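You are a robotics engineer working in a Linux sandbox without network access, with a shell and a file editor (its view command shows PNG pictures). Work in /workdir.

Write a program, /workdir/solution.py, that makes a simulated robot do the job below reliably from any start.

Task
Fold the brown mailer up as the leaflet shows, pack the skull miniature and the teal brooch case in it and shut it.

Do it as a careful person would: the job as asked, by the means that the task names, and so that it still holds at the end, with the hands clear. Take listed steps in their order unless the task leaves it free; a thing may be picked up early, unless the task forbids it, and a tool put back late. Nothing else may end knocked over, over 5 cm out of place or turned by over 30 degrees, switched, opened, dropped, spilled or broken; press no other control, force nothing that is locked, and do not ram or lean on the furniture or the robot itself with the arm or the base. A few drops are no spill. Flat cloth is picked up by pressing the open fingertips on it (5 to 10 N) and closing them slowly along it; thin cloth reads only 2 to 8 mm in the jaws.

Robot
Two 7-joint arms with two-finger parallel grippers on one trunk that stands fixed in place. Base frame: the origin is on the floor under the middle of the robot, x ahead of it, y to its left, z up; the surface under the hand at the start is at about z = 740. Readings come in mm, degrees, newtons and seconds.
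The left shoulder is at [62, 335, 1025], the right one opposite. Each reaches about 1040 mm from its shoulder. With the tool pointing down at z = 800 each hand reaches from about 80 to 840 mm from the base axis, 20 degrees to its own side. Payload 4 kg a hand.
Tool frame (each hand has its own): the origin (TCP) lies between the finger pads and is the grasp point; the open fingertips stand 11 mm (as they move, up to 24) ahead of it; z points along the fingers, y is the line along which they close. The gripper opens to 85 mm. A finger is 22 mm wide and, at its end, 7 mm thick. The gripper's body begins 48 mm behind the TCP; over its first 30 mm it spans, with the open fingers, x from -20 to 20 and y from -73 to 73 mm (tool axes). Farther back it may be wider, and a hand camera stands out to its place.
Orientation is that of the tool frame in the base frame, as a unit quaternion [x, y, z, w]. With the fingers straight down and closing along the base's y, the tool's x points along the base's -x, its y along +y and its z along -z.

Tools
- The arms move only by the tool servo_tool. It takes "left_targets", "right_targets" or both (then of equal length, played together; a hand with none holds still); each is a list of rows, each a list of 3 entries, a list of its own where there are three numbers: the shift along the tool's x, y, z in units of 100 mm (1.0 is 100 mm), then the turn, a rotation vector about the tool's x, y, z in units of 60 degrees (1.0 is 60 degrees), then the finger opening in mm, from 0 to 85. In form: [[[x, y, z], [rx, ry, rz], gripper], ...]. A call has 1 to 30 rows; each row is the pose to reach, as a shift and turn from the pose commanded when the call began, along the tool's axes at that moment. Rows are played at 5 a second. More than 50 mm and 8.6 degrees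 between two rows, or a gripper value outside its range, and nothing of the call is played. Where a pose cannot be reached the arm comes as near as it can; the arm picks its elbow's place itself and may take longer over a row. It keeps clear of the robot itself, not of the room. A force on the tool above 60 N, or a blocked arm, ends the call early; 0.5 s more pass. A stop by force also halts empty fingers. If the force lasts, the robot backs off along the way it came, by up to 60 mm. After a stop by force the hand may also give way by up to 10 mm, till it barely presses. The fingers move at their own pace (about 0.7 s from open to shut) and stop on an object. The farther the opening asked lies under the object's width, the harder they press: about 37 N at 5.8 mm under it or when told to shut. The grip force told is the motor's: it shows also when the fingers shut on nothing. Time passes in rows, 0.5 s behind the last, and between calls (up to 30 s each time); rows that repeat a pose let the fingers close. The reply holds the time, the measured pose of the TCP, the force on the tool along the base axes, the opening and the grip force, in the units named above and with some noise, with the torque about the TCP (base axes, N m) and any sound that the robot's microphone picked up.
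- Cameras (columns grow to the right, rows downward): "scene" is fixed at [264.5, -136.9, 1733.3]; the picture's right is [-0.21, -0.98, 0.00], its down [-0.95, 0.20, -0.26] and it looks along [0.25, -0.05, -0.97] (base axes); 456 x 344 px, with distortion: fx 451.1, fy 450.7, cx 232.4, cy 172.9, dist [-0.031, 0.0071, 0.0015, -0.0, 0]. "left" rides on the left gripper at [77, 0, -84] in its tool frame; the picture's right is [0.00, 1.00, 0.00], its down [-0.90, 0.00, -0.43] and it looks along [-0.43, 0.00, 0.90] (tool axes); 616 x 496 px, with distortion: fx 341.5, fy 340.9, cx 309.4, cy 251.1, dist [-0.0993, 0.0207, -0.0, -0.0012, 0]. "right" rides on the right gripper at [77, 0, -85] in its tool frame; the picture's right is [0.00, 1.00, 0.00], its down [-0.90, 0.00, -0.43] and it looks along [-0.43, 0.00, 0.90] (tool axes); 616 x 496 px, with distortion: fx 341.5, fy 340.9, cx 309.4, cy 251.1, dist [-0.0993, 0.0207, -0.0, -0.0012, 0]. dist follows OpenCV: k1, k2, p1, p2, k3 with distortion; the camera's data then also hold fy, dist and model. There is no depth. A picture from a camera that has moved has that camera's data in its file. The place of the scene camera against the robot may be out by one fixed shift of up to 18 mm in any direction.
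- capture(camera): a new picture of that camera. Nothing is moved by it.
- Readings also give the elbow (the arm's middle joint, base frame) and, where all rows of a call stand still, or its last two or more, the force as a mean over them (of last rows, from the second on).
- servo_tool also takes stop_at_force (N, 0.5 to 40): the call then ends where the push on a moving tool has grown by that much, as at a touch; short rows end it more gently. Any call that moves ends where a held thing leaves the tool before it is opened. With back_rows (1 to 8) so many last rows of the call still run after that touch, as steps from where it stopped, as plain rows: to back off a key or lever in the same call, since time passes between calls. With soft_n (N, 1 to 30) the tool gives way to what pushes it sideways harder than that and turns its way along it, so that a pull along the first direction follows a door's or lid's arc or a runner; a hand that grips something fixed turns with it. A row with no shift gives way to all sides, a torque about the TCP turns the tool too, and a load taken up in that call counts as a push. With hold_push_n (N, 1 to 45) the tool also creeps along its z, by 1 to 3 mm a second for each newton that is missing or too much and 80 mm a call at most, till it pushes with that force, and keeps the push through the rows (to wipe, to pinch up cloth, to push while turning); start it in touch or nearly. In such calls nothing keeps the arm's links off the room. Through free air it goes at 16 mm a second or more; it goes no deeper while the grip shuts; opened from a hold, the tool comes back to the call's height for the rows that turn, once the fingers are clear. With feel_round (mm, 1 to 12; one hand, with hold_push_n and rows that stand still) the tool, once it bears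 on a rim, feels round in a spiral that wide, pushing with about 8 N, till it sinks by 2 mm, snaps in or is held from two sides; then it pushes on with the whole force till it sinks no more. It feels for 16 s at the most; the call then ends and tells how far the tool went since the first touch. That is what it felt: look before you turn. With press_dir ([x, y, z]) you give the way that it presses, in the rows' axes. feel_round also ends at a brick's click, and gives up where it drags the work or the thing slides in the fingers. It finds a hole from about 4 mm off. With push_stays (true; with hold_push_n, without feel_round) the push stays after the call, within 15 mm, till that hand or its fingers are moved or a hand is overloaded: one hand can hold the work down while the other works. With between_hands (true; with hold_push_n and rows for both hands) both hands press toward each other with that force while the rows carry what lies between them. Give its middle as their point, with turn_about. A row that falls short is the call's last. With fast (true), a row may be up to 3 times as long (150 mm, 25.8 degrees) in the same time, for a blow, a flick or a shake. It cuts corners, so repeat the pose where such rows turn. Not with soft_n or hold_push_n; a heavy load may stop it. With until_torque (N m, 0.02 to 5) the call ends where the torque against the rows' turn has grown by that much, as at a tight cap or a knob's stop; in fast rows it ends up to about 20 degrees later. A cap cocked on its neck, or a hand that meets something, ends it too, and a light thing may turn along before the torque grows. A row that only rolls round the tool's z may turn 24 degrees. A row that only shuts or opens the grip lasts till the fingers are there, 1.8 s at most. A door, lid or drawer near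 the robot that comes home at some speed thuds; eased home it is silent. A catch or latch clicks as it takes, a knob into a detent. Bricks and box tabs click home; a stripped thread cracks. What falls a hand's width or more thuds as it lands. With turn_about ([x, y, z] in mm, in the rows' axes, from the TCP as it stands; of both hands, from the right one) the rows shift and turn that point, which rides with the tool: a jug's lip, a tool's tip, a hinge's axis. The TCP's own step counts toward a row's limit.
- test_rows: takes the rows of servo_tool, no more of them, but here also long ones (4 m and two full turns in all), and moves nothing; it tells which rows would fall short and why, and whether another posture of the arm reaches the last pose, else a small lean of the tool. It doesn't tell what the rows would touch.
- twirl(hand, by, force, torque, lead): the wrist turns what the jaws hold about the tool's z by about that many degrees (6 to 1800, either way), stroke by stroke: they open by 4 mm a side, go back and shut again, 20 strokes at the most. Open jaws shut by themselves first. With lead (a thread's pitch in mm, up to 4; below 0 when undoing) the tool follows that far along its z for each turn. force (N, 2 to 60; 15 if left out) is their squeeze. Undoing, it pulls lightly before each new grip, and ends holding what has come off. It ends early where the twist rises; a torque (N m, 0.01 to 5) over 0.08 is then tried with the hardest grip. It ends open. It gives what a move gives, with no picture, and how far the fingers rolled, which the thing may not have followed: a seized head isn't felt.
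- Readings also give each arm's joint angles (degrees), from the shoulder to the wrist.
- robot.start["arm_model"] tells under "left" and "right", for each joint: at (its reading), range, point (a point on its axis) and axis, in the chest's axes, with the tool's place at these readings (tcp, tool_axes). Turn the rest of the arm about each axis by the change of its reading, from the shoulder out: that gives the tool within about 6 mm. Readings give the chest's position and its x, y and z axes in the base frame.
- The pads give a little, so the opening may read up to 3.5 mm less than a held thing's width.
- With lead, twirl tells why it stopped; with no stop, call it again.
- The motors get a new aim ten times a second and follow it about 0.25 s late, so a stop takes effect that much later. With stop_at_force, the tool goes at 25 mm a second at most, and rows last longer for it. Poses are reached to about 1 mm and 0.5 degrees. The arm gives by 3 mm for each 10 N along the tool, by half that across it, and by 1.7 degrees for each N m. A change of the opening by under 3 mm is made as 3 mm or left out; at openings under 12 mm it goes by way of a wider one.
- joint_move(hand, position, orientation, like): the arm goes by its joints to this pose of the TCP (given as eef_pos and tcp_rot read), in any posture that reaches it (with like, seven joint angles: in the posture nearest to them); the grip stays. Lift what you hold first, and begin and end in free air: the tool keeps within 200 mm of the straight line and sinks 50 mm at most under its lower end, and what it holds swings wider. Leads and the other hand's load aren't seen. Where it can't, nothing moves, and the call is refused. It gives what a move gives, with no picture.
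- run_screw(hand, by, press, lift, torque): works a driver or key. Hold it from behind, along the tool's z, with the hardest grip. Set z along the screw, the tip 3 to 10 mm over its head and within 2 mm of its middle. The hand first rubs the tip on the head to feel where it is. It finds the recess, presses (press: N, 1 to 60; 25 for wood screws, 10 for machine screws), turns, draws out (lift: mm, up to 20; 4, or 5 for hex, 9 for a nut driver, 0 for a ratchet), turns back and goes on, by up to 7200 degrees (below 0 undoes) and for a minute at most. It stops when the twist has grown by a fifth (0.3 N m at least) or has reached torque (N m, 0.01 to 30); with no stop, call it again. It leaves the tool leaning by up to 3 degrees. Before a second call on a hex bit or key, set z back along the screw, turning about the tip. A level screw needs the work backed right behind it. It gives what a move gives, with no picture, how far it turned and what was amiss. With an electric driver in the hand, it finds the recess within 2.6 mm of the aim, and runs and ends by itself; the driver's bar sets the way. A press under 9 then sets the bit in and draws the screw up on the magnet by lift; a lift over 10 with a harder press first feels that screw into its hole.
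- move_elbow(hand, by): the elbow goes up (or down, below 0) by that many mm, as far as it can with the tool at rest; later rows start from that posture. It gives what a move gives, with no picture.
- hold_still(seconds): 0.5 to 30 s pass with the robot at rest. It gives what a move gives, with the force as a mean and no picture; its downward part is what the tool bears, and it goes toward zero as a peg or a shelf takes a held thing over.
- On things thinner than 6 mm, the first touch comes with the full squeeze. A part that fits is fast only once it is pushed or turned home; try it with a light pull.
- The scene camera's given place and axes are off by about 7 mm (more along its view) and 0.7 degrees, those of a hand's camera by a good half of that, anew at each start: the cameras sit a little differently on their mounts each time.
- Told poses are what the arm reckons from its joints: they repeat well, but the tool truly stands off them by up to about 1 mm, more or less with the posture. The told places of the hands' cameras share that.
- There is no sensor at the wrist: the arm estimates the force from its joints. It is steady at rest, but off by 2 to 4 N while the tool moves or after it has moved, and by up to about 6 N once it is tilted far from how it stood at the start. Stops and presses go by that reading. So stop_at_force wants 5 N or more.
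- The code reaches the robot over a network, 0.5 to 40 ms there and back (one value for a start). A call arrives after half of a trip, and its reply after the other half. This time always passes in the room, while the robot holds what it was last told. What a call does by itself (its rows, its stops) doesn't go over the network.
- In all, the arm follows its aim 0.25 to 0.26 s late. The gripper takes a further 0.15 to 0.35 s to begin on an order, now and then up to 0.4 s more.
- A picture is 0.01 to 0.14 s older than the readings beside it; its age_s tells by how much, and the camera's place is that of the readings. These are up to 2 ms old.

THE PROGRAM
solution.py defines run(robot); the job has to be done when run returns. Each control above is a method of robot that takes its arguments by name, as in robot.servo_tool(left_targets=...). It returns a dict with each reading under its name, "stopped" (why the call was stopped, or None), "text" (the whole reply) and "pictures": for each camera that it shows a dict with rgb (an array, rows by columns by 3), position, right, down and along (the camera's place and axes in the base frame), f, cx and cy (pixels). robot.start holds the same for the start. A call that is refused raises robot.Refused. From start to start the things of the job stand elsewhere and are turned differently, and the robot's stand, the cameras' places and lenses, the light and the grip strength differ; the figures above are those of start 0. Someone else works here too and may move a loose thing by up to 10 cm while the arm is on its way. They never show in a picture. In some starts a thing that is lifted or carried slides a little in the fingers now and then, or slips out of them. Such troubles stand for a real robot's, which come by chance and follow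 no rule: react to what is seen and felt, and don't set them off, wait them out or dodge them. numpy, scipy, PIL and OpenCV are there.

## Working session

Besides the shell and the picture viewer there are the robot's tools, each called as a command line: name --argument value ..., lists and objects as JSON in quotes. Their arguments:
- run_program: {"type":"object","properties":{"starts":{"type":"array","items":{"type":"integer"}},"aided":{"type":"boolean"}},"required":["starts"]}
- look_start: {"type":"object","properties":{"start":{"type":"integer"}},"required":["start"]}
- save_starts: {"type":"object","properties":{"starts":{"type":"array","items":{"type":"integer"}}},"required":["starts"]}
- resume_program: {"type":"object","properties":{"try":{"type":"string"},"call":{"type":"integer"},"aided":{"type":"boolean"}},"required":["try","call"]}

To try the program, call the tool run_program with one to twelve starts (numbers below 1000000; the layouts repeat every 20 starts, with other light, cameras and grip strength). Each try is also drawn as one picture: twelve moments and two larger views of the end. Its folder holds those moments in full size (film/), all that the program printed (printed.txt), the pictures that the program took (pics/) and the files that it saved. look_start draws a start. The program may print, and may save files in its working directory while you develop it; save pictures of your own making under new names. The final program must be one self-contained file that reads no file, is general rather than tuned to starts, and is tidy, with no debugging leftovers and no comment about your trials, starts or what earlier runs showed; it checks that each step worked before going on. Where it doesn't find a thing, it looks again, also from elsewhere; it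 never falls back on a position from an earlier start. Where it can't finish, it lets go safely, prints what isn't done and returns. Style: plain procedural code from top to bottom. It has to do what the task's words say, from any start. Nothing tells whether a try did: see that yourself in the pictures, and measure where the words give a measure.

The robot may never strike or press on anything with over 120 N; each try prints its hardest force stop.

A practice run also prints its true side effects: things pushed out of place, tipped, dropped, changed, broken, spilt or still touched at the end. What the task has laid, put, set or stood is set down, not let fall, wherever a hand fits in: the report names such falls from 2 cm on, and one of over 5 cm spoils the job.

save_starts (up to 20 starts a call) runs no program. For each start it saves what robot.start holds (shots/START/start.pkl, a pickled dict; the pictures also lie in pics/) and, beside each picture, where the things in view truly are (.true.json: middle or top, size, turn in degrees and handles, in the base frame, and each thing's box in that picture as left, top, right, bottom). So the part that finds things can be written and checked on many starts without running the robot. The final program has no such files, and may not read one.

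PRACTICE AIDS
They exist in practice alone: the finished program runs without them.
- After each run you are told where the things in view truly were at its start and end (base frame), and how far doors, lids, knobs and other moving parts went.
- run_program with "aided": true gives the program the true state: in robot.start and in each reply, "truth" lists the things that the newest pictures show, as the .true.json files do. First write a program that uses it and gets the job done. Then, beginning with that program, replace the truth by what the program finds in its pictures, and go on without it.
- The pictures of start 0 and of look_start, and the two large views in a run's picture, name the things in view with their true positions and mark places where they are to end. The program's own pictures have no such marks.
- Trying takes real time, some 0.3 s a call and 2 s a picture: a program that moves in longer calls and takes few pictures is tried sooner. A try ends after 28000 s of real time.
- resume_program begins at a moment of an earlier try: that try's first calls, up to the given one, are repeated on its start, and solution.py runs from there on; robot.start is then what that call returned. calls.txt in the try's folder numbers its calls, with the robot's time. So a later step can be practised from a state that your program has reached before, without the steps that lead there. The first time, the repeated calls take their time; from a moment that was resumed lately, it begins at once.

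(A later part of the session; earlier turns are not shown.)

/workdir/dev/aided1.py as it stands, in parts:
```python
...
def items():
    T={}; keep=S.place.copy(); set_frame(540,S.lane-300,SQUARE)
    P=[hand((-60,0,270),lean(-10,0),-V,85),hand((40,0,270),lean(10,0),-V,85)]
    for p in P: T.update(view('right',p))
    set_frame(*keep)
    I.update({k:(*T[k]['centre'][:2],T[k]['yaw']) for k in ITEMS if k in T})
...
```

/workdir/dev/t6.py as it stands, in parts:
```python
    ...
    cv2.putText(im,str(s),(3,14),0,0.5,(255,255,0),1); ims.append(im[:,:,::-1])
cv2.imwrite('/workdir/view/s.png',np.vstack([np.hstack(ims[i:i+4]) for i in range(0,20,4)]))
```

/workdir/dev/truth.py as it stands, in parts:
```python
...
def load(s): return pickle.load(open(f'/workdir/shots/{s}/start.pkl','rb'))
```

run_program --starts '[15,12,6,9]' --aided true

```text
start 15: the program ran to its end; ended at 425 s after 243 calls; force stops 0; side effects: none; picture: runs/046_start15/film.png
truly, at the start (base frame, mm): brown mailer middle [591.0, 65.0, 741.0], turned -80.0 degrees; skull miniature middle [518.0, -284.0, 748.0], turned -144.0 degrees; brown mailer inside top [594.0, 66.0, 743.0], turned -80.0 degrees; teal brooch case middle [501.0, -114.0, 748.0], turned -95.0 degrees; brown mailer left front ear middle [495.0, 152.0, 741.0], turned to -0.0 degrees (shut 90.0, open 0.0); brown mailer left wall top middle [565.0, 208.0, 741.0], turned to -0.0 degrees (shut 90.0, open 0.0); brown mailer left outer wall middle [571.0, 176.0, 741.0], turned to -0.0 degrees (shut 90.0, open 0.0); brown mailer left inner wall middle [559.0, 239.0, 741.0], turned to -0.0 degrees (shut 90.0, open 0.0); brown mailer front wall middle [512.0, 51.0, 741.0], turned to 0.0 degrees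 (shut 90.0, open 0.0); brown mailer left back ear middle [650.0, 180.0, 741.0], turned to 0.0 degrees (shut 90.0, open 0.0); press platen middle [598.0, 355.0, 761.0], turned 0.0 degrees; brown mailer back wall middle [670.0, 79.0, 741.0], turned to -0.0 degrees (shut 90.0, open 0.0); leaflet middle [802.0, -325.0, 873.0], turned -90.0 degrees; brown mailer right inner wall middle [622.0, -109.0, 741.0], turned to -0.0 degrees (shut 90.0, open 0.0); brown mailer left lid wing middle [731.0, 185.0, 741.0], turned to 0.0 degrees (shut 90.0, open 0.0); brown mailer right wall top middle [616.0, -78.0, 741.0], turned to -0.0 degrees (shut 90.0, open 0.0)
truly, at the end (base frame, mm): brown mailer middle [590.0, 93.0, 742.0], turned -86.0 degrees; skull miniature middle [518.0, -284.0, 748.0], turned -144.0 degrees; brown mailer inside top [594.0, 93.0, 743.0], turned -86.0 degrees; teal brooch case middle [591.0, -375.0, 748.0], turned -90.0 degrees; brown mailer left front ear middle [504.0, 189.0, 742.0], turned to 0.0 degrees (shut 90.0, open 0.0); brown mailer front wall middle [511.0, 87.0, 742.0], turned to -0.0 degrees (shut 90.0, open 0.0); brown mailer left wall top middle [580.0, 237.0, 742.0], turned to 0.2 degrees (shut 90.0, open 0.0); brown mailer left outer wall middle [582.0, 205.0, 742.0], turned to -0.0 degrees (shut 90.0, open 0.0); brown mailer left inner wall middle [577.0, 269.0, 742.0], turned to -0.0 degrees (shut 90.0, open 0.0); brown mailer right inner wall middle [604.0, -83.0, 742.0], turned to -0.0 degrees (shut 90.0, open 0.0); brown mailer right front ear middle [519.0, -15.0, 742.0], turned to 0.0 degrees (shut 90.0, open 0.0); brown mailer right wall top middle [601.0, -51.0, 742.0], turned to 0.0 degrees (shut 90.0, open 0.0); press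 platen middle [598.0, 355.0, 761.0], turned 0.0 degrees; brown mailer right outer wall middle [599.0, -19.0, 742.0], turned to -0.0 degrees (shut 90.0, open 0.0); brown mailer left back ear middle [662.0, 201.0, 742.0], turned to 0.0 degrees (shut 90.0, open 0.0); brown mailer back wall middle [671.0, 99.0, 741.0], turned to -0.0 degrees (shut 90.0, open 0.0)
truly, parts that move: brown mailer left front ear turns from 90 (shut) to 0 (open) degrees: -0 at the start, -0 to -0 on the way, 0 at the end; brown mailer left wall top turns from 90 (shut) to 0 (open) degrees: -0 at the start, -0 to 0.2 on the way, 0.2 at the end; brown mailer left outer wall turns from 90 (shut) to 0 (open) degrees: -0 at the start, -0 to -0 on the way, -0 at the end; brown mailer left inner wall turns from 90 (shut) to 0 (open) degrees: -0 at the start, -0 to -0 on the way, -0 at the end; brown mailer front wall turns from 90 (shut) to 0 (open) degrees: 0 at the start, 0 to 0 on the way, -0 at the end; brown mailer left back ear turns from 90 (shut) to 0 (open) degrees: 0 at the start, 0 to 0 on the way, 0 at the end; brown mailer back wall turns from 90 (shut) to 0 (open) degrees: -0 at the start, -0 to -0 on the way, -0 at the end; brown mailer right inner wall turns from 90 (shut) to 0 (open) degrees: -0 at the start, -0 to -0 on the way, -0 at the end
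bw1 Traceback (most recent call last):
  File "solution.py", line 761, in run
    try: job(robot)
         ~~~^^^^^^^
  File "solution.py", line 780, in job
    checkpoint('bw1'); start_back_wall(); hold_flap(); survey('left')
                       ~~~~~~~~~~~~~~~^^
  File "solution.py", line 413, in start_back_wall
    approach('left', [shifted(hold, 80 * UP), hold])
    ~~~~~~~~^^^^^^^^^^^^^^^^^^^^^^^^^^^^^^^^^^^^^^^^
  File "solution.py", line 304, in approach
    raise Trouble('the arm has no posture for the next step')
<run_path>.Trouble: the arm has no posture for the next step

start 12: the program ran to its end; ended at 73 s after 46 calls; force stops 0; side effects: none; picture: runs/046_start12/film.png
truly, at the start (base frame, mm): brown mailer middle [593.0, 97.0, 741.0], turned 153.0 degrees; skull miniature middle [555.0, -234.0, 748.0], turned -17.0 degrees; brown mailer inside top [592.0, 93.0, 743.0], turned 153.0 degrees; teal brooch case middle [462.0, -343.0, 748.0], turned -7.0 degrees; brown mailer right front ear middle [538.0, 214.0, 741.0], turned to -0.0 degrees (shut 90.0, open 0.0); brown mailer right wall top middle [464.0, 163.0, 741.0], turned to -0.0 degrees (shut 90.0, open 0.0); brown mailer right outer wall middle [493.0, 148.0, 741.0], turned to -0.0 degrees (shut 90.0, open 0.0); brown mailer right inner wall middle [436.0, 177.0, 741.0], turned to -0.0 degrees (shut 90.0, open 0.0); brown mailer front wall middle [630.0, 168.0, 741.0], turned to 0.0 degrees (shut 90.0, open 0.0); brown mailer right back ear middle [466.0, 73.0, 741.0], turned to 0.0 degrees (shut 90.0, open 0.0); press platen middle [598.0, 355.0, 761.0], turned 0.0 degrees; brown mailer back wall middle [557.0, 25.0, 741.0], turned to -0.0 degrees (shut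 90.0, open 0.0); brown mailer right lid wing middle [438.0, -3.0, 741.0], turned to 0.0 degrees (shut 90.0, open 0.0); brown mailer tuck flap middle [487.0, -112.0, 741.0], turned to -0.0 degrees (shut 90.0, open 0.0); brown mailer left front ear middle [721.0, 121.0, 741.0], turned to -0.0 degrees (shut 90.0, open 0.0); brown mailer left outer wall middle [694.0, 46.0, 741.0], turned to -0.0 degrees (shut 90.0, open 0.0)
truly, at the end (base frame, mm): brown mailer middle [593.0, 97.0, 741.0], turned 153.0 degrees; skull miniature middle [589.0, -275.0, 748.0], turned -90.0 degrees; brown mailer inside top [592.0, 93.0, 743.0], turned 153.0 degrees; teal brooch case middle [462.0, -343.0, 748.0], turned -7.0 degrees; brown mailer left front ear middle [721.0, 121.0, 741.0], turned to -0.0 degrees (shut 90.0, open 0.0); brown mailer left wall top middle [723.0, 31.0, 741.0], turned to -0.0 degrees (shut 90.0, open 0.0); brown mailer left outer wall middle [694.0, 46.0, 741.0], turned to -0.0 degrees (shut 90.0, open 0.0); brown mailer left inner wall middle [751.0, 17.0, 741.0], turned to -0.0 degrees (shut 90.0, open 0.0); brown mailer right back ear middle [466.0, 73.0, 741.0], turned to 0.0 degrees (shut 90.0, open 0.0); brown mailer right lid wing middle [438.0, -3.0, 741.0], turned to 0.0 degrees (shut 90.0, open 0.0); brown mailer front wall middle [630.0, 168.0, 741.0], turned to 0.0 degrees (shut 90.0, open 0.0); brown mailer left back ear middle [649.0, -20.0, 741.0], turned to 0.0 degrees (shut 90.0, open 0.0); brown mailer back wall middle [557.0, 25.0, 741.0], turned to -0.0 degrees (shut 90.0, open 0.0); brown mailer right outer wall middle [493.0, 148.0, 741.0], turned to -0.0 degrees (shut 90.0, open 0.0); brown mailer lid middle [521.0, -45.0, 741.0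], turned to -0.0 degrees (shut 90.0, open 0.0); brown mailer right wall top middle [464.0, 163.0, 741.0], turned to -0.0 degrees (shut 90.0, open 0.0)
truly, parts that move: brown mailer right front ear turns from 90 (shut) to 0 (open) degrees: -0 at the start, -0 to -0 on the way, -0 at the end; brown mailer right wall top turns from 90 (shut) to 0 (open) degrees: -0 at the start, -0 to -0 on the way, -0 at the end; brown mailer right outer wall turns from 90 (shut) to 0 (open) degrees: -0 at the start, -0 to -0 on the way, -0 at the end; brown mailer right inner wall turns from 90 (shut) to 0 (open) degrees: -0 at the start, -0 to -0 on the way, -0 at the end; brown mailer front wall turns from 90 (shut) to 0 (open) degrees: 0 at the start, 0 to 0 on the way, 0 at the end; brown mailer right back ear turns from 90 (shut) to 0 (open) degrees: 0 at the start, 0 to 0 on the way, 0 at the end; brown mailer back wall turns from 90 (shut) to 0 (open) degrees: -0 at the start, -0 to -0 on the way, -0 at the end; brown mailer right lid wing turns from 90 (shut) to 0 (open) degrees: 0 at the start, 0 to 0 on the way, 0 at the end
slide ^
  File "solution.py", line 778, in job
    slide_blank(blank_route(np.array([470,S.lane,SQUARE]))); withdraw('right'); survey('left')
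    ~~~~~~~~~~~^^^^^^^^^^^^^^^^^^^^^^^^^^^^^^^^^^^^^^^^^^^^
  File "solution.py", line 386, in slide_blank
    approach(h, [shifted(beside, 25 * UP)] + ways[h])
    ~~~~~~~~^^^^^^^^^^^^^^^^^^^^^^^^^^^^^^^^^^^^^^^^^
  File "solution.py", line 310, in approach
    move({h: route + path[:1]}, mm=48)
    ~~~~^^^^^^^^^^^^^^^^^^^^^^^^^^^^^^
  File "solution.py", line 178, in move
    raise Trouble('a pose is out of reach')
<run_path>.Trouble: a pose is out of reach

start 6: the program ran to its end; ended at 326 s after 150 calls; force stops 0; side effects: none; picture: runs/046_start6/film.png
truly, at the start (base frame, mm): brown mailer middle [514.0, -21.0, 741.0], turned -78.0 degrees; skull miniature middle [500.0, -289.0, 748.0], turned 171.0 degrees; brown mailer inside top [518.0, -20.0, 743.0], turned -78.0 degrees; teal brooch case middle [468.0, -408.0, 748.0], turned 24.0 degrees; leaflet middle [721.0, -416.0, 873.0], turned -96.0 degrees; brown mailer left front ear middle [415.0, 63.0, 741.0], turned to -0.0 degrees (shut 90.0, open 0.0); brown mailer front wall middle [435.0, -37.0, 741.0], turned to 0.0 degrees (shut 90.0, open 0.0); brown mailer left outer wall middle [491.0, 89.0, 741.0], turned to -0.0 degrees (shut 90.0, open 0.0); brown mailer left wall top middle [484.0, 121.0, 741.0], turned to -0.0 degrees (shut 90.0, open 0.0); brown mailer right front ear middle [457.0, -137.0, 741.0], turned to -0.0 degrees (shut 90.0, open 0.0); brown mailer left inner wall middle [478.0, 152.0, 741.0], turned to -0.0 degrees (shut 90.0, open 0.0); brown mailer left back ear middle [570.0, 95.0, 741.0], turned to 0.0 degrees (shut 90.0, open 0.0); brown mailer right outer wall middle [536.0, -131.0, 741.0], turned to -0.0 degrees (shut 90.0, open 0.0);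 brown mailer back wall middle [593.0, -5.0, 741.0], turned to -0.0 degrees (shut 90.0, open 0.0); brown mailer right wall top middle [543.0, -163.0, 741.0], turned to -0.0 degrees (shut 90.0, open 0.0); brown mailer right inner wall middle [549.0, -194.0, 741.0], turned to -0.0 degrees (shut 90.0, open 0.0)
truly, at the end (base frame, mm): brown mailer middle [552.0, -70.0, 742.0], turned -76.0 degrees; skull miniature middle [590.0, -377.0, 748.0], turned 90.0 degrees; brown mailer inside top [556.0, -69.0, 743.0], turned -76.0 degrees; teal brooch case middle [468.0, -408.0, 748.0], turned 24.0 degrees; brown mailer left front ear middle [450.0, 10.0, 742.0], turned to 0.9 degrees (shut 90.0, open 0.0); brown mailer front wall middle [474.0, -89.0, 742.0], turned to -1.6 degrees (shut 90.0, open 0.0); brown mailer left outer wall middle [524.0, 39.0, 742.0], turned to 0.1 degrees (shut 90.0, open 0.0); brown mailer left lid wing middle [549.0, 26.0, 844.0], turned to 1.3 degrees (shut 90.0, open 0.0); brown mailer left wall top middle [516.0, 71.0, 742.0], turned to 0.2 degrees (shut 90.0, open 0.0); brown mailer lid middle [572.0, -64.0, 844.0], turned to 14.5 degrees (shut 90.0, open 0.0); brown mailer back wall middle [597.0, -58.0, 770.0], turned to 100.4 degrees (shut 90.0, open 0.0); brown mailer left inner wall middle [509.0, 101.0, 742.0], turned to -0.1 degrees (shut 90.0, open 0.0); brown mailer left back ear middle [594.0, 34.0, 772.0], turned to -62.5 degrees (shut 90.0, open 0.0); brown mailer tuck flap middle [535.0, -74.0, 908.0], turned to 19.7 degrees (shut 90.0, open 0.0); brown mailer right lid wing middle [599.0, -153.0, 846.0], turned to -13.5 degrees (shut 90.0, open 0.0); brown mailer right front ear middle [500.0, -188.0, 742.0], turned to 1.0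 degrees (shut 90.0, open 0.0)
truly, parts that move: brown mailer left front ear turns from 90 (shut) to 0 (open) degrees: -0 at the start, -0 to 2.2 on the way, 0.9 at the end; brown mailer front wall turns from 90 (shut) to 0 (open) degrees: 0 at the start, -17.3 to 11.2 on the way, -1.6 at the end; brown mailer left outer wall turns from 90 (shut) to 0 (open) degrees: -0 at the start, -0.2 to 2.4 on the way, 0.1 at the end; brown mailer left wall top turns from 90 (shut) to 0 (open) degrees: -0 at the start, -0 to 0.4 on the way, 0.2 at the end; brown mailer right front ear turns from 90 (shut) to 0 (open) degrees: -0 at the start, -0 to 2.6 on the way, 1 at the end; brown mailer left inner wall turns from 90 (shut) to 0 (open) degrees: -0 at the start, -0.1 to -0 on the way, -0.1 at the end; brown mailer left back ear turns from 90 (shut) to 0 (open) degrees: 0 at the start, -120.2 to 0.4 on the way, -62.5 at the end; brown mailer right outer wall turns from 90 (shut) to 0 (open) degrees: -0 at the start, -1.5 to 2.9 on the way, 0 at the end
earsR e 761, in run
    try: job(robot)
         ~~~^^^^^^^
  File "solution.py", line 785, in job
    checkpoint('earsR'); release_front(); hold_front('left'); fold_ears('right'); survey('right')
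                                                              ~~~~~~~~~^^^^^^^^^
  File "solution.py", line 532, in fold_ears
    approach(h, way_in + back + across + front + way_out)
    ~~~~~~~~^^^^^^^^^^^^^^^^^^^^^^^^^^^^^^^^^^^^^^^^^^^^^
  File "solution.py", line 304, in approach
    raise Trouble('the arm has no posture for the next step')
<run_path>.Trouble: the arm has no posture for the next step

start 9: the program ran to its end; ended at 348 s after 159 calls; force stops 0; side effects: none; picture: runs/046_start9/film.png
truly, at the start (base frame, mm): brown mailer middle [534.0, 51.0, 741.0], turned -64.0 degrees; skull miniature middle [509.0, -217.0, 748.0], turned -139.0 degrees; brown mailer inside top [538.0, 53.0, 743.0], turned -64.0 degrees; teal brooch case middle [616.0, -231.0, 748.0], turned 44.0 degrees; brown mailer left wall top middle [471.0, 181.0, 741.0], turned to -0.0 degrees (shut 90.0, open 0.0); brown mailer left outer wall middle [485.0, 152.0, 741.0], turned to -0.0 degrees (shut 90.0, open 0.0); brown mailer left back ear middle [561.0, 178.0, 741.0], turned to 0.0 degrees (shut 90.0, open 0.0); brown mailer left inner wall middle [457.0, 210.0, 741.0], turned to -0.0 degrees (shut 90.0, open 0.0); brown mailer left front ear middle [418.0, 109.0, 741.0], turned to -0.0 degrees (shut 90.0, open 0.0); brown mailer left lid wing middle [637.0, 204.0, 741.0], turned to 0.0 degrees (shut 90.0, open 0.0); brown mailer back wall middle [607.0, 86.0, 741.0], turned to -0.0 degrees (shut 90.0, open 0.0); brown mailer front wall middle [462.0, 16.0, 741.0], turned to 0.0 degrees (shut 90.0, open 0.0); brown mailer lid middle [678.0, 120.0, 741.0], turned to -0.0 degrees (shut 90.0, open 0.0); brown mailer right front ear middle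 [508.0, -76.0, 741.0], turned to -0.0 degrees (shut 90.0, open 0.0); press platen middle [598.0, 405.0, 761.0], turned 0.0 degrees; brown mailer right inner wall middle [611.0, -108.0, 741.0], turned to -0.0 degrees (shut 90.0, open 0.0)
truly, at the end (base frame, mm): brown mailer middle [585.0, 49.0, 741.0], turned -70.0 degrees; skull miniature middle [489.0, -261.0, 748.0], turned -90.0 degrees; brown mailer inside top [589.0, 50.0, 743.0], turned -70.0 degrees; teal brooch case middle [616.0, -231.0, 748.0], turned 44.0 degrees; brown mailer left front ear middle [475.0, 118.0, 742.0], turned to 0.3 degrees (shut 90.0, open 0.0); brown mailer front wall middle [510.0, 21.0, 742.0], turned to 0.9 degrees (shut 90.0, open 0.0); brown mailer left outer wall middle [546.0, 155.0, 742.0], turned to 0.1 degrees (shut 90.0, open 0.0); brown mailer left lid wing middle [570.0, 143.0, 843.0], turned to 1.3 degrees (shut 90.0, open 0.0); brown mailer left wall top middle [535.0, 185.0, 742.0], turned to -0.0 degrees (shut 90.0, open 0.0); brown mailer lid middle [603.0, 56.0, 843.0], turned to 17.0 degrees (shut 90.0, open 0.0); brown mailer left inner wall middle [524.0, 214.0, 742.0], turned to -0.1 degrees (shut 90.0, open 0.0); brown mailer tuck flap middle [572.0, 44.0, 911.0], turned to -0.4 degrees (shut 90.0, open 0.0); brown mailer back wall middle [629.0, 65.0, 770.0], turned to 99.6 degrees (shut 90.0, open 0.0); brown mailer left back ear middle [610.0, 161.0, 771.0], turned to -45.1 degrees (shut 90.0, open 0.0); brown mailer right lid wing middle [638.0, -30.0, 845.0], turned to -8.7 degrees (shut 90.0, open 0.0); brown mailer right front ear middle [547.0, -74.0, 742.0], turned to 0.8 degrees (shut 90.0, open 0.0)
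truly, parts that move: brown mailer left wall top turns from 90 (shut) to 0 (open) degrees: -0 at the start, -0.1 to -0 on the way, -0 at the end; brown mailer left outer wall turns from 90 (shut) to 0 (open) degrees: -0 at the start, -0 to 0.8 on the way, 0.1 at the end; brown mailer left back ear turns from 90 (shut) to 0 (open) degrees: 0 at the start, -78.8 to 0.4 on the way, -45.1 at the end; brown mailer left inner wall turns from 90 (shut) to 0 (open) degrees: -0 at the start, -0.1 to -0 on the way, -0.1 at the end; brown mailer left front ear turns from 90 (shut) to 0 (open) degrees: -0 at the start, -0.3 to 0.6 on the way, 0.3 at the end; brown mailer left lid wing turns from 90 (shut) to 0 (open) degrees: 0 at the start, 0 to 9.2 on the way, 1.3 at the end; brown mailer back wall turns from 90 (shut) to 0 (open) degrees: -0 at the start, -0 to 163.7 on the way, 99.6 at the end; brown mailer front wall turns from 90 (shut) to 0 (open) degrees: 0 at the start, -0.5 to 11.2 on the way, 0.9 at the end
nudge Traceback (most recent call last):
  File "solution.py", line 761, in run
    try: job(robot)
         ~~~^^^^^^^
  File "solution.py", line 786, in job
    checkpoint('nudge'); raise_back_wall('right'); survey('right')
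                         ~~~~~~~~~~~~~~~^^^^^^^^^
  File "solution.py", line 546, in raise_back_wall
    approach(h, way_in + push)
    ~~~~~~~~^^^^^^^^^^^^^^^^^^
  File "solution.py", line 304, in approach
    raise Trouble('the arm has no posture for the next step')
<run_path>.Trouble: the arm has no posture for the next step
```

```bash
cd /workdir; for d in $(ls -d runs/* | tail -4); do echo "#### $d"; grep -v '^left_\|^right_\|^chest' $d/log.txt | cut -c1-220 ; done
```

```text
#### runs/046_start12
== cal call 0 t 0.0 clock 0
== items call 23 t 33.7 clock 49
== slide call 41 t 61.7 clock 89
  ! 46 ['right hand out of reach, approached as far as the arm can: row 9 (row 9: the arm would meet the other arm; short by 14.0 mm and 0.0 degrees)']
t: 73.3
right hand out of reach, approached as far as the arm can: row 9 (row 9: the arm would meet the other arm; short by 14.0 mm and 0.0 degrees)
right joints allow a turn about the tool's z of: [180.0, -210.0]
#### runs/046_start15
== cal call 0 t 0.0 clock 0
== items call 23 t 33.7 clock 47
== slide call 41 t 64.3 clock 89
    [589.0, 67.0] -80 t0 
    [587.0, 69.0] -80 t0 
    [586.0, 71.0] -80 t0 
    [587.0, 72.0] -81 t0 
    [587.0, 74.0] -81 t0 
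    [587.0, 75.0] -81 t0 
    [588.0, 76.0] -82 t0 
    [587.0, 79.0] -82 t0 
    [587.0, 81.0] -83 t0 
    [588.0, 82.0] -83 t0 
    [588.0, 84.0] -84 t0 
    [588.0, 86.0] -84 t0 
    [588.0, 87.0] -85 t0 
    [588.0, 88.0] -85 t0 
    [589.0, 90.0] -85 t0 
    [590.0, 91.0] -85 t0 
    [590.0, 92.0] -85 t0 
    [590.0, 93.0] -86 t0 
== bw1 call 243 t 424.8 clock 565
t: 424.8
left joints allow a turn about the tool's z of: [160.0, -190.0]
head pan, tilt: [-9.0, 55.6]
#### runs/046_start6
== cal call 0 t 0.0 clock 0
== items call 23 t 34.5 clock 49
== slide call 41 t 64.6 clock 94
    [496.0, -35.0] -81 t0 
    [482.0, -32.0] -87 t0 
== bw1 call 64 t 105.3 clock 160
    [496.0, -41.0] -85 t11 BW=40 FW=1 RIW=5 ROW=-2 RWT=-4
== bw2 call 88 t 171.9 clock 260
    [484.0, -41.0] -80 t0 BW=134 FW=1 LBE=-36 LLW=1 L=2 RBE=-36 RLW=-12
== fw call 97 t 196.8 clock 307
    [468.0, -35.0] -78 t0 BW=102 FW=-2 LBE=-45 LFE=1 LLW=1 L=15 RBE=-45 RLW=-14 TF=15
== push call 120 t 256.6 clock 400
    [579.0, -9.0] -87 t0 BW=152 LFE=1 LLW=1 L=26 RBE=-50 RFE=1 RLW=-14 TF=18
== earsL call 129 t 271.4 clock 416
    [533.0, -62.0] -72 t0 BW=157 LBE=-70 LFE=1 LLW=1 L=25 RBE=-63 RFE=1 RLW=-14 TF=19
== earsR call 141 t 306.4 clock 474
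t: 325.7
left joints allow a turn about the tool's z of: [130.0, -260.0]
#### runs/046_start9
== cal call 0 t 0.0 clock 0
== items call 23 t 34.5 clock 48
== slide call 43 t 65.4 clock 91
    [490.0, 66.0] -77 t0 
    [477.0, 72.0] -86 t0 
== bw1 call 69 t 116.7 clock 185
    [495.0, 66.0] -85 t0 BW=39 FW=1 RIW=1 RWT=-1
== bw2 call 89 t 167.8 clock 253
    [488.0, 66.0] -82 t0 BW=132 FW=1 LBE=-38 LLW=1 L=1 RBE=-38 RFE=1 RIW=1 RLW=-8 RWT=-1
== fw call 97 t 191.8 clock 295
    [499.0, 87.0] -86 t0 BW=103 LBE=-45 LLW=1 L=17 RBE=-45 RLW=-9
== push call 125 t 261.8 clock 396
    [577.0, 126.0] -77 t2 BW=151 FW=2 LLW=1 L=29 RBE=-47 RFE=1 RLW=-9 TF=3
== earsL call 132 t 270.8 clock 407
    [531.0, 41.0] -75 t1 BW=154 FW=1 LBE=-58 LLW=1 L=28 RBE=-57 RFE=1 RLW=-9 TF=3
== earsR call 144 t 305.9 clock 462
    [585.0, 49.0] -70 t0 BW=100 FW=1 LBE=-45 LLW=1 L=17 RFE=1 RLW=-9
== nudge call 159 t 347.8 clock 508
t: 347.8
right joints allow a turn about the tool's z of: [210.0, -180.0]
```

View /workdir/runs/046_start9/film.png

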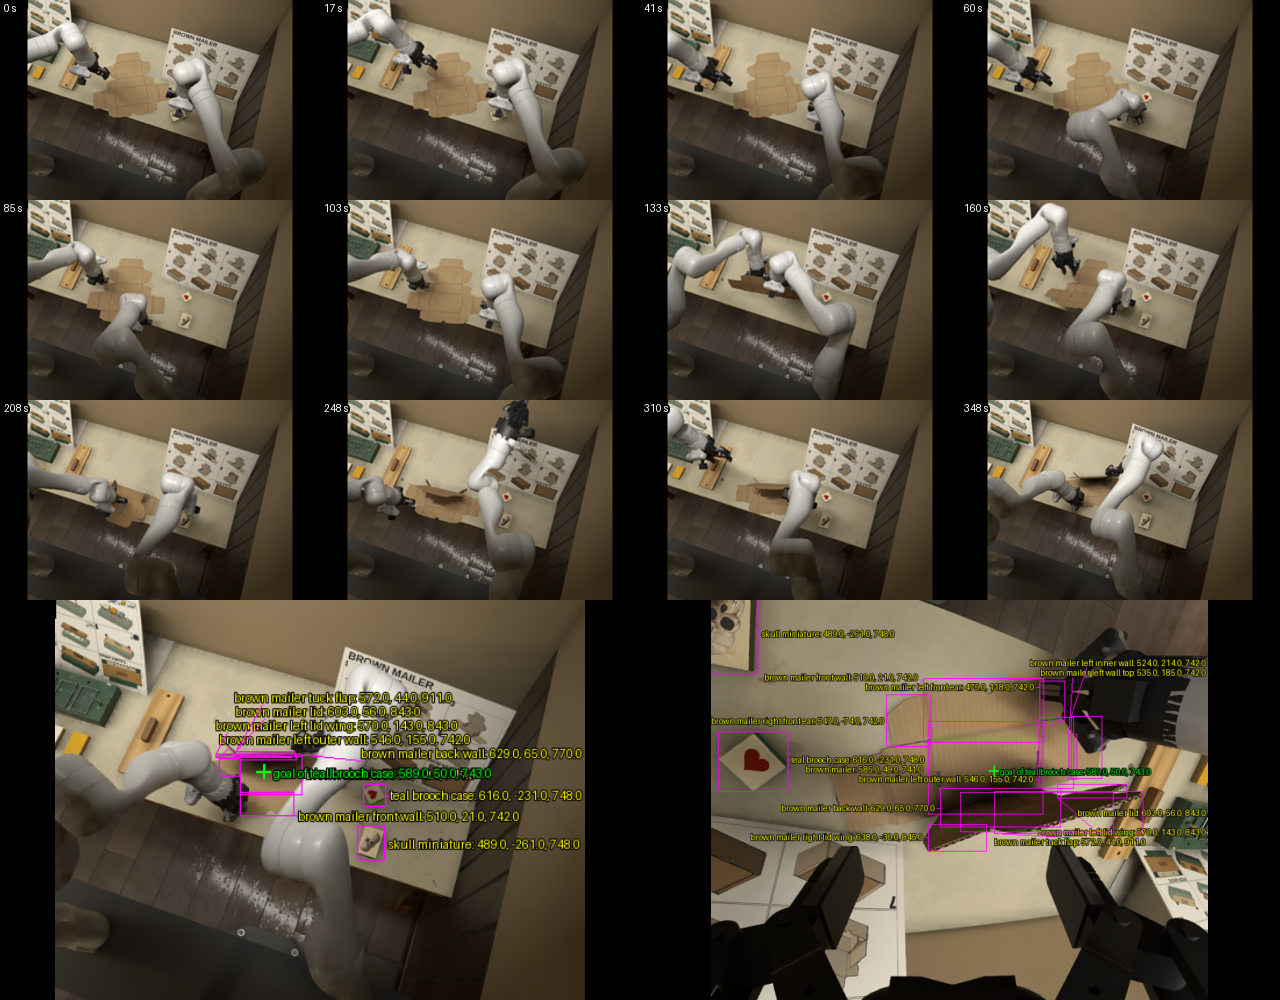

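```bash
cd /workdir; cat > dev/calls.py <<'E'
import pickle,glob,numpy as np,sys
np.set_printoptions(precision=1,suppress=True,linewidth=200)
run=sorted(glob.glob(f'/workdir/runs/{sys.argv[1]}*'))[-1]
C=pickle.load(open(run+'/calls.pkl','rb')); a,b=int(sys.argv[2]),int(sys.argv[3])
for n,tag,name,kw,r in C:
    if a<=n<=b:
        hs=[h for h in('left','right') if h+'_targets' in kw or kw.get('hand')==h]
        o=' '.join(f"{h[0]}[{len(kw.get(h+'_targets',[]))}] {np.array(r[h+'_eef_pos'])} F{np.array(r[h+'_contact_force']).round()} g{r[h+'_opening']}" for h in hs)
        print(n,tag,name[:5],r['t'],o,{k:v for k,v in kw.items() if k in('stop_at_force','hold_push_n')} or '', 'STOP' if r['stopped'] else '')
E
cat > dev/shots.py <<'E'
import pickle,glob,numpy as np,sys,cv2
# shots.py run first last [cols] [scale]
run=sorted(glob.glob(f'/workdir/runs/{sys.argv[1]}*'))[-1]; a,b=int(sys.argv[2]),int(sys.argv[3])
cols=int((sys.argv[4:]or[4])[0]); sc=float((sys.argv[5:]or[.55])[0])
ims=[]
for d in pickle.load(open(run+'/data.pkl','rb')):
    if a<=d['n']<=b:
        im=cv2.resize(cv2.imdecode(d['pic']['png'],1)[...,::-1],None,fx=sc,fy=sc,interpolation=cv2.INTER_AREA); cv2.putText(im,f"{d['n']} {d['tag']} {d['h']}",(3,14),0,.5,(0,255,255),1); ims.append(im)
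while len(ims)%cols: ims.append(ims[0]*0)
cv2.imwrite('/workdir/view/s.png',np.vstack([np.hstack(ims[i:i+cols]) for i in range(0,len(ims),cols)]))
E
python dev/calls.py 046_start15 42 52; python dev/calls.py 046_start9 44 125; python dev/shots.py 046_start9 50 135
```

```text
42 slide servo 69.2 l[21] [611.8 215.  887.6] F[-1.  1. -1.] g11.3  
43 slide servo 70.7 l[5] [636.4 215.3 789. ] F[-1.  1.  1.] g0.0  
44 slide servo 71.4 l[1] [636.  214.8 768.9] F[0. 1. 0.] g0.0  
45 slide servo 72.7 l[4] [636.5 215.1 763.6] F[-2.  1.  4.] g0.0 {'stop_at_force': 6} 
46 slide servo 75.4 r[10] [545.8 -85.5 789.5] F[ 0. -1. -0.] g0.0  
47 slide servo 76.1 r[1] [545.5 -85.6 769.5] F[-0. -1.  1.] g0.0  
48 slide servo 77.6 r[4] [545.2 -85.8 764.7] F[-0.  0.  3.] g0.0 {'stop_at_force': 6} STOP
49 slide servo 78.9 l[4] [631.4 208.  767. ] F[ 0.  1. -1.] g0.0 r[4] [551.2 -77.8 765.2] F[ 1.  0. -0.] g0.0  
50 slide servo 84.2 l[24] [537.7 200.4 809.9] F[ 0.  1. -1.] g0.0 r[24] [403.2 -71.6 807.3] F[-1.  1. -0.] g0.0  
51 slide servo 86.9 r[7] [ 450.9 -224.   990.4] F[2. 0. 1.] g0.0  
52 slide servo 88.8 l[7] [408.9 208.1 992.8] F[2. 1. 1.] g85.3  
44 slide servo 70.2 l[21] [524.4 210.5 887.7] F[-1.  2. -1.] g11.5  
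45 slide servo 71.8 l[5] [536.2 210.2 789.4] F[1. 2. 0.] g0.0  
46 slide servo 72.5 l[1] [535.2 210.9 768.7] F[-0.  1. -1.] g0.0  
47 slide servo 74.1 l[4] [535.6 210.9 764. ] F[-0.  2.  1.] g0.0 {'stop_at_force': 6} STOP
48 slide servo 76.0 r[7] [ 533.2 -107.9  789.8] F[1. 2. 2.] g0.0  
49 slide servo 76.7 r[1] [ 532.5 -108.2  769.3] F[-0.  2.  4.] g0.0  
50 slide servo 78.1 r[4] [ 532.3 -108.   763.7] F[-1.  1.  5.] g0.0 {'stop_at_force': 6} 
51 slide servo 79.4 l[4] [533.4 202.5 764.1] F[ 1.  2. -1.] g0.0 r[4] [ 535.2 -100.7  764.2] F[-1.  0.  1.] g0.0  
52 slide servo 84.9 l[25] [537.5 216.1 807.6] F[-0.  2. -0.] g0.0 r[25] [402.8 -56.1 806.9] F[2. 2. 3.] g0.0  
53 slide servo 86.9 r[7] [ 449.6 -210.2  989.9] F[-0.  3.  3.] g0.0  
54 slide servo 88.8 l[7] [408.1 222.6 990.8] F[-2.  1. -1.] g85.1  
56 slide servo 90.8 l[7] [527.5 218.8 788.8] F[-0.  2. -1.] g0.0  
57 slide servo 91.6 l[1] [527.  218.9 769.1] F[-1.  1.  1.] g0.0  
58 slide servo 93.0 l[4] [527.5 219.2 763.7] F[-2.  3.  5.] g0.0 {'stop_at_force': 6} 
59 slide joint 96.4 r[0] [ 659.8  -50.9 1089.2] F[-0.  1.  0.] g0.0  
60 slide joint 99.6 r[0] [ 712.5 -203.8 1089.5] F[-0.  0.  2.] g0.0  
61 slide joint 102.9 r[0] [ 449.9 -209.8  990.1] F[0. 2. 1.] g0.0  
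62 slide servo 105.3 r[6] [452.4 -87.2 789.3] F[1. 1. 2.] g0.0  
63 slide servo 106.1 r[1] [453.  -86.7 769.6] F[-0.  1.  1.] g0.0  
64 slide servo 107.4 r[4] [453.2 -87.5 763.8] F[-0.  0.  4.] g0.0 {'stop_at_force': 6} 
65 slide servo 108.7 l[4] [522.5 212.5 764.9] F[1. 3. 0.] g0.0 r[4] [457.4 -80.  765.2] F[-1.  1.  3.] g0.0  
66 slide servo 112.8 l[14] [537.3 216.4 807.7] F[-1.  1.  1.] g0.0 r[14] [402.7 -56.5 807.4] F[0. 2. 0.] g0.0  
67 slide servo 114.8 r[7] [ 449.9 -210.1  990.2] F[0. 2. 2.] g0.0  
68 slide servo 116.7 l[7] [408.  222.8 990. ] F[-0.  2. -1.] g85.1  
70 bw1 servo 118.9 l[7] [563.4 120.2 843.1] F[ 1.  2. -0.] g40.0  
71 bw1 servo 120.0 l[3] [563.4 119.9 770.3] F[1. 2. 0.] g40.0  
72 bw1 servo 121.4 l[8] [563.2 119.9 769.9] F[-0.  2.  2.] g40.0 {'stop_at_force': 6} STOP
73 bw1 servo 122.9 l[5] [564.4 122.4 766.7] F[-4.  6. 16.] g43.2 {'hold_push_n': 20} 
74 bw1 servo 126.0 r[10] [308.7  25.1 807.3] F[-0.  1.  3.] g0.0  
75 bw1 servo 127.6 r[5] [358.7  36.7 730.1] F[2. 1. 3.] g0.0  
76 bw1 servo 132.9 r[24] [552.2  21.2 907.3] F[-9. -4.  7.] g0.0  
77 bw1 servo 138.2 r[23] [ 385.2 -109.2  932.9] F[-1.  1.  3.] g0.0  
78 bw1 servo 139.5 l[7] [572.  126.  811.6] F[ 1.  2. -1.] g40.0  STOP
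79 bw1 servo 141.2 l[6] [562.4 152.7 926.9] F[ 1.  2. -1.] g40.0  
80 bw1 servo 143.7 r[5] [ 498.5 -152.7  999.9] F[ 1. -1.  2.] g0.0  
81 bw1 joint 150.5 r[0] [ 465.2 -195.   955.3] F[-0.  1.  3.] g0.0  
82 bw1 joint 157.9 r[0] [ 449.4 -209.5  990.2] F[-0.  2.  3.] g0.0  
83 bw1 servo 159.7 r[6] [ 489.4 -102.7  863.6] F[0. 2. 3.] g54.1  
84 bw1 servo 161.0 r[4] [ 489.4 -102.7  798. ] F[0. 0. 2.] g54.1  
85 bw1 servo 161.9 r[2] [ 489.1 -102.5  772.1] F[-1.  1.  8.] g55.0  
86 bw1 servo 163.8 r[8] [ 488.8 -101.6  764.4] F[-2.  3.  5.] g55.7 {'stop_at_force': 6} STOP
87 bw1 servo 165.3 r[5] [ 491.3 -101.9  760.8] F[-2.  0. 19.] g57.6 {'hold_push_n': 20} 
88 bw1 servo 167.8 l[8] [404.7 210.8 990.2] F[-0.  1. -0.] g85.1  
90 bw2 servo 170.6 l[11] [636.6 287.5 827.3] F[0. 1. 0.] g0.0  
91 bw2 servo 171.9 l[4] [654.2 194.1 795.2] F[1. 3. 2.] g0.0  
92 bw2 servo 178.4 l[30] [520.3  83.2 812.6] F[ 1.  8. 10.] g0.0  
93 bw2 servo 179.4 l[2] [512.7  81.6 805.5] F[-1.  8. 12.] g0.0  
94 bw2 servo 184.7 l[24] [512.5  77.1 779. ] F[ 3.  6. 43.] g0.0 {'hold_push_n': 45} 
95 bw2 servo 189.4 l[21] [598.5 283.8 859.3] F[-2.  1.  0.] g0.0  
96 bw2 servo 191.8 l[9] [415.6 202.6 967.2] F[ 1.  2. -1.] g85.1  
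98 fw servo 196.8 l[22] [412.9 138.  965.7] F[ 0.  2. -0.] g74.2  
99 fw servo 198.7 l[7] [407.1 111.2 802.5] F[1. 0. 2.] g70.7  
100 fw servo 199.8 l[3] [472.1 119.6 777.5] F[-6.  2. 11.] g72.3  
101 fw servo 200.8 l[2] [482.1 118.6 764.5] F[-13.   2.  51.] g86.1  
102 fw servo 201.9 l[8] [480.2 119.9 768.4] F[-5.  4. 14.] g76.5 {'stop_at_force': 6} STOP
103 fw servo 203.4 l[5] [480.3 120.  765.8] F[-8.  6. 26.] g80.0 {'hold_push_n': 25} 
104 fw servo 205.0 r[8] [ 489.1 -102.7  831.1] F[0. 0. 2.] g54.1  STOP
105 fw servo 207.9 r[8] [ 453.6 -208.5  988.7] F[0. 2. 2.] g54.1  
106 fw joint 211.1 r[0] [ 651.8  -46.7 1079. ] F[0. 1. 1.] g54.1  
107 fw joint 214.2 r[0] [ 721.2 -176.7 1099.5] F[ 0. -0.  2.] g54.1  
108 fw joint 217.4 r[0] [ 504.1 -202.1  994.3] F[2. 1. 3.] g54.1  
109 fw servo 220.1 r[7] [339.6 -56.5 913.8] F[-1.  2.  3.] g0.0  
110 fw servo 223.0 r[9] [367.1  14.6 732.8] F[-9. -2.  8.] g0.0  
111 fw servo 229.8 r[25] [476.3  -1.6 794.3] F[0. 0. 2.] g0.0  
112 fw servo 234.2 r[19] [482.    0.7 774.8] F[-13. -10.  44.] g0.0 {'hold_push_n': 45} 
113 fw servo 236.7 r[10] [ 419.4 -133.7  916. ] F[0. 2. 2.] g0.0  
114 fw servo 237.6 l[6] [455.6 124.9 816.9] F[ 0.  0. -2.] g73.0  STOP
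115 fw servo 239.1 l[5] [395.3 219.3 896.4] F[ 0.  0. -0.] g70.4  
116 fw servo 240.4 r[3] [ 437.5 -170.3  971.8] F[1. 2. 2.] g0.0  
117 fw joint 244.0 r[0] [ 672.4 -321.5 1095.7] F[1. 0. 3.] g0.0  
118 fw joint 247.7 r[0] [ 744.8 -208.5 1354.9] F[2. 0. 1.] g0.0  
119 fw joint 251.4 r[0] [ 627.9   45.  1401.7] F[2. 0. 0.] g0.0  
120 fw joint 255.0 r[0] [ 483.2  118.5 1191. ] F[-1.  2.  0.] g0.0  
121 fw joint 258.7 r[0] [ 435.8 -105.5 1008.9] F[-0.  1.  2.] g0.0  
122 fw servo 259.8 r[3] [518.6 -74.8 990.6] F[2. 1. 3.] g82.9  
124 fw servo 261.8 l[7] [477.5 210.3 991.3] F[-2.  3.  1.] g85.1  
```

View /workdir/view/s.png

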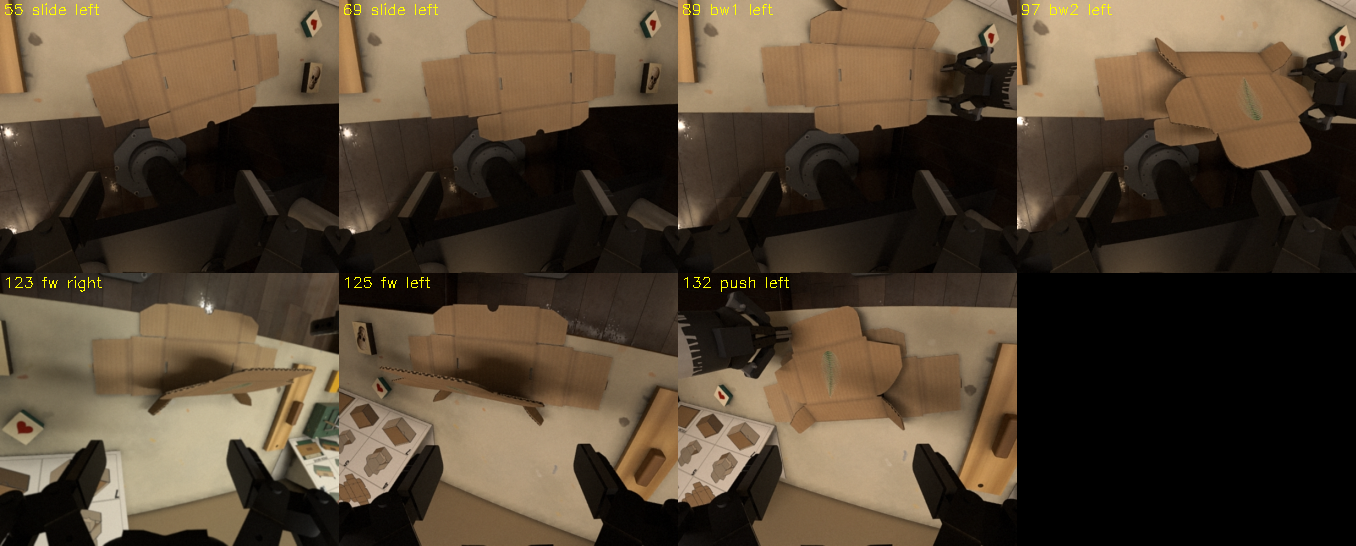

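```bash
cd /workdir; python - <<'E'
import pickle,glob,numpy as np
np.set_printoptions(precision=1,suppress=True,linewidth=200)
C=pickle.load(open('runs/046_start15/calls.pkl','rb'))
for n,tag,name,kw,r in C:
    if n in(45,48): print(r['text'][-900:]); print('---')
    if tag=='slide' and ('stop_at_force' in kw or ('left_targets' in kw and 'right_targets' in kw)) and n<100: print(n,r['left_eef_pos'][2],r['right_eef_pos'][2],r['left_contact_force'][2],r['right_contact_force'][2],list(kw),bool(r['stopped']))
E
```

```text
t: 72.7
left_eef_pos: [636.5, 215.1, 763.6]
left_tcp_rot: [1.0, -0.001, 0.0, -0.001]
left_contact_force: [-1.8, 0.9, 4.3]
left_ft_torque: [-0.06, -0.05, 0.15]
left_opening: 0.0
left_finger_force: 27.4
left_joint angles: [14.3, 54.4, 6.1, 74.3, -6.2, 51.6, -6.7]
left_elbow: [392.9, 250.9, 1269.1]
right_eef_pos: [585.5, -376.5, 871.8]
right_tcp_rot: [0.001, 0.996, 0.0, 0.087]
right_contact_force: [0.3, -0.6, 0.5]
right_ft_torque: [0.1, 0.19, 0.24]
right_opening: 66.7
right_finger_force: 0.0
right_joint angles: [12.1, 35.0, 27.3, 96.8, 155.2, -43.8, 26.3]
right_elbow: [300.1, -285.1, 1367.9]
left joints allow a turn about the tool's z of: [220.0, -200.0]
chest position: [-0.1, 0.1, 1024.8]
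chest axes: [[1.0, 0.0, 0.0001], [0.0, 1.0, 0.0], [-0.0001, 0.0, 1.0]]
head pan, tilt: [-9.0, 55.6]
---
45 763.6 871.8 4.3 0.5 ['left_targets', 'stop_at_force'] False
cp_rot: [1.0, -0.001, -0.001, -0.001]
left_contact_force: [-0.4, 0.7, 0.5]
left_ft_torque: [-0.12, 0.0, 0.16]
left_opening: 0.0
left_finger_force: 27.4
left_joint angles: [14.3, 54.4, 6.1, 74.3, -6.2, 51.7, -6.7]
left_elbow: [392.9, 250.9, 1269.1]
right_eef_pos: [545.2, -85.8, 764.7]
right_tcp_rot: [-0.001, 1.0, 0.002, 0.0]
right_contact_force: [-0.2, 0.4, 3.2]
right_ft_torque: [-0.11, 0.15, 0.1]
right_opening: 0.0
right_finger_force: 25.9
right_joint angles: [41.0, 51.5, 25.3, 86.0, 153.3, -48.5, -6.1]
right_elbow: [314.0, -117.9, 1285.1]
right joints allow a turn about the tool's z of: [190.0, -190.0]
chest position: [0.0, 0.1, 1024.8]
chest axes: [[1.0, 0.0, 0.0], [0.0, 1.0, 0.0], [0.0, 0.0, 1.0]]
head pan, tilt: [-9.0, 55.6]
stopped in row 4 (right hand): the force on the tool changed by as much as was asked; the commanded pose now lies on the row's line, as far along as the tool got
---
48 763.7 764.7 0.5 3.2 ['right_targets', 'stop_at_force'] True
49 767.0 765.2 -1.0 -0.3 ['left_targets', 'right_targets'] False
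50 809.9 807.3 -1.0 -0.2 ['left_targets', 'right_targets'] False
56 763.7 990.4 0.8 0.1 ['left_targets', 'stop_at_force'] False
62 763.7 764.3 0.2 0.6 ['right_targets', 'stop_at_force'] True
63 767.5 764.6 -0.3 -1.0 ['left_targets', 'right_targets'] False
64 809.5 807.2 -0.5 0.5 ['left_targets', 'right_targets'] False
70 763.7 989.2 0.4 -1.5 ['left_targets', 'stop_at_force'] False
73 763.8 764.4 0.2 0.8 ['right_targets', 'stop_at_force'] True
74 768.0 764.2 -0.1 -0.9 ['left_targets', 'right_targets'] False
75 809.8 807.7 -0.3 -1.8 ['left_targets', 'right_targets'] False
81 763.6 989.9 0.2 0.3 ['left_targets', 'stop_at_force'] False
84 763.9 764.3 0.2 0.9 ['right_targets', 'stop_at_force'] True
85 768.1 764.7 -0.6 -1.4 ['left_targets', 'right_targets'] False
86 810.9 807.6 -0.1 0.0 ['left_targets', 'right_targets'] False
92 764.0 989.4 -0.6 -0.8 ['left_targets', 'stop_at_force'] False
95 764.4 764.5 0.1 1.6 ['right_targets', 'stop_at_force'] True
96 768.5 765.0 -0.3 3.1 ['left_targets', 'right_targets'] False
97 810.5 807.4 -1.1 0.3 ['left_targets', 'right_targets'] False
```

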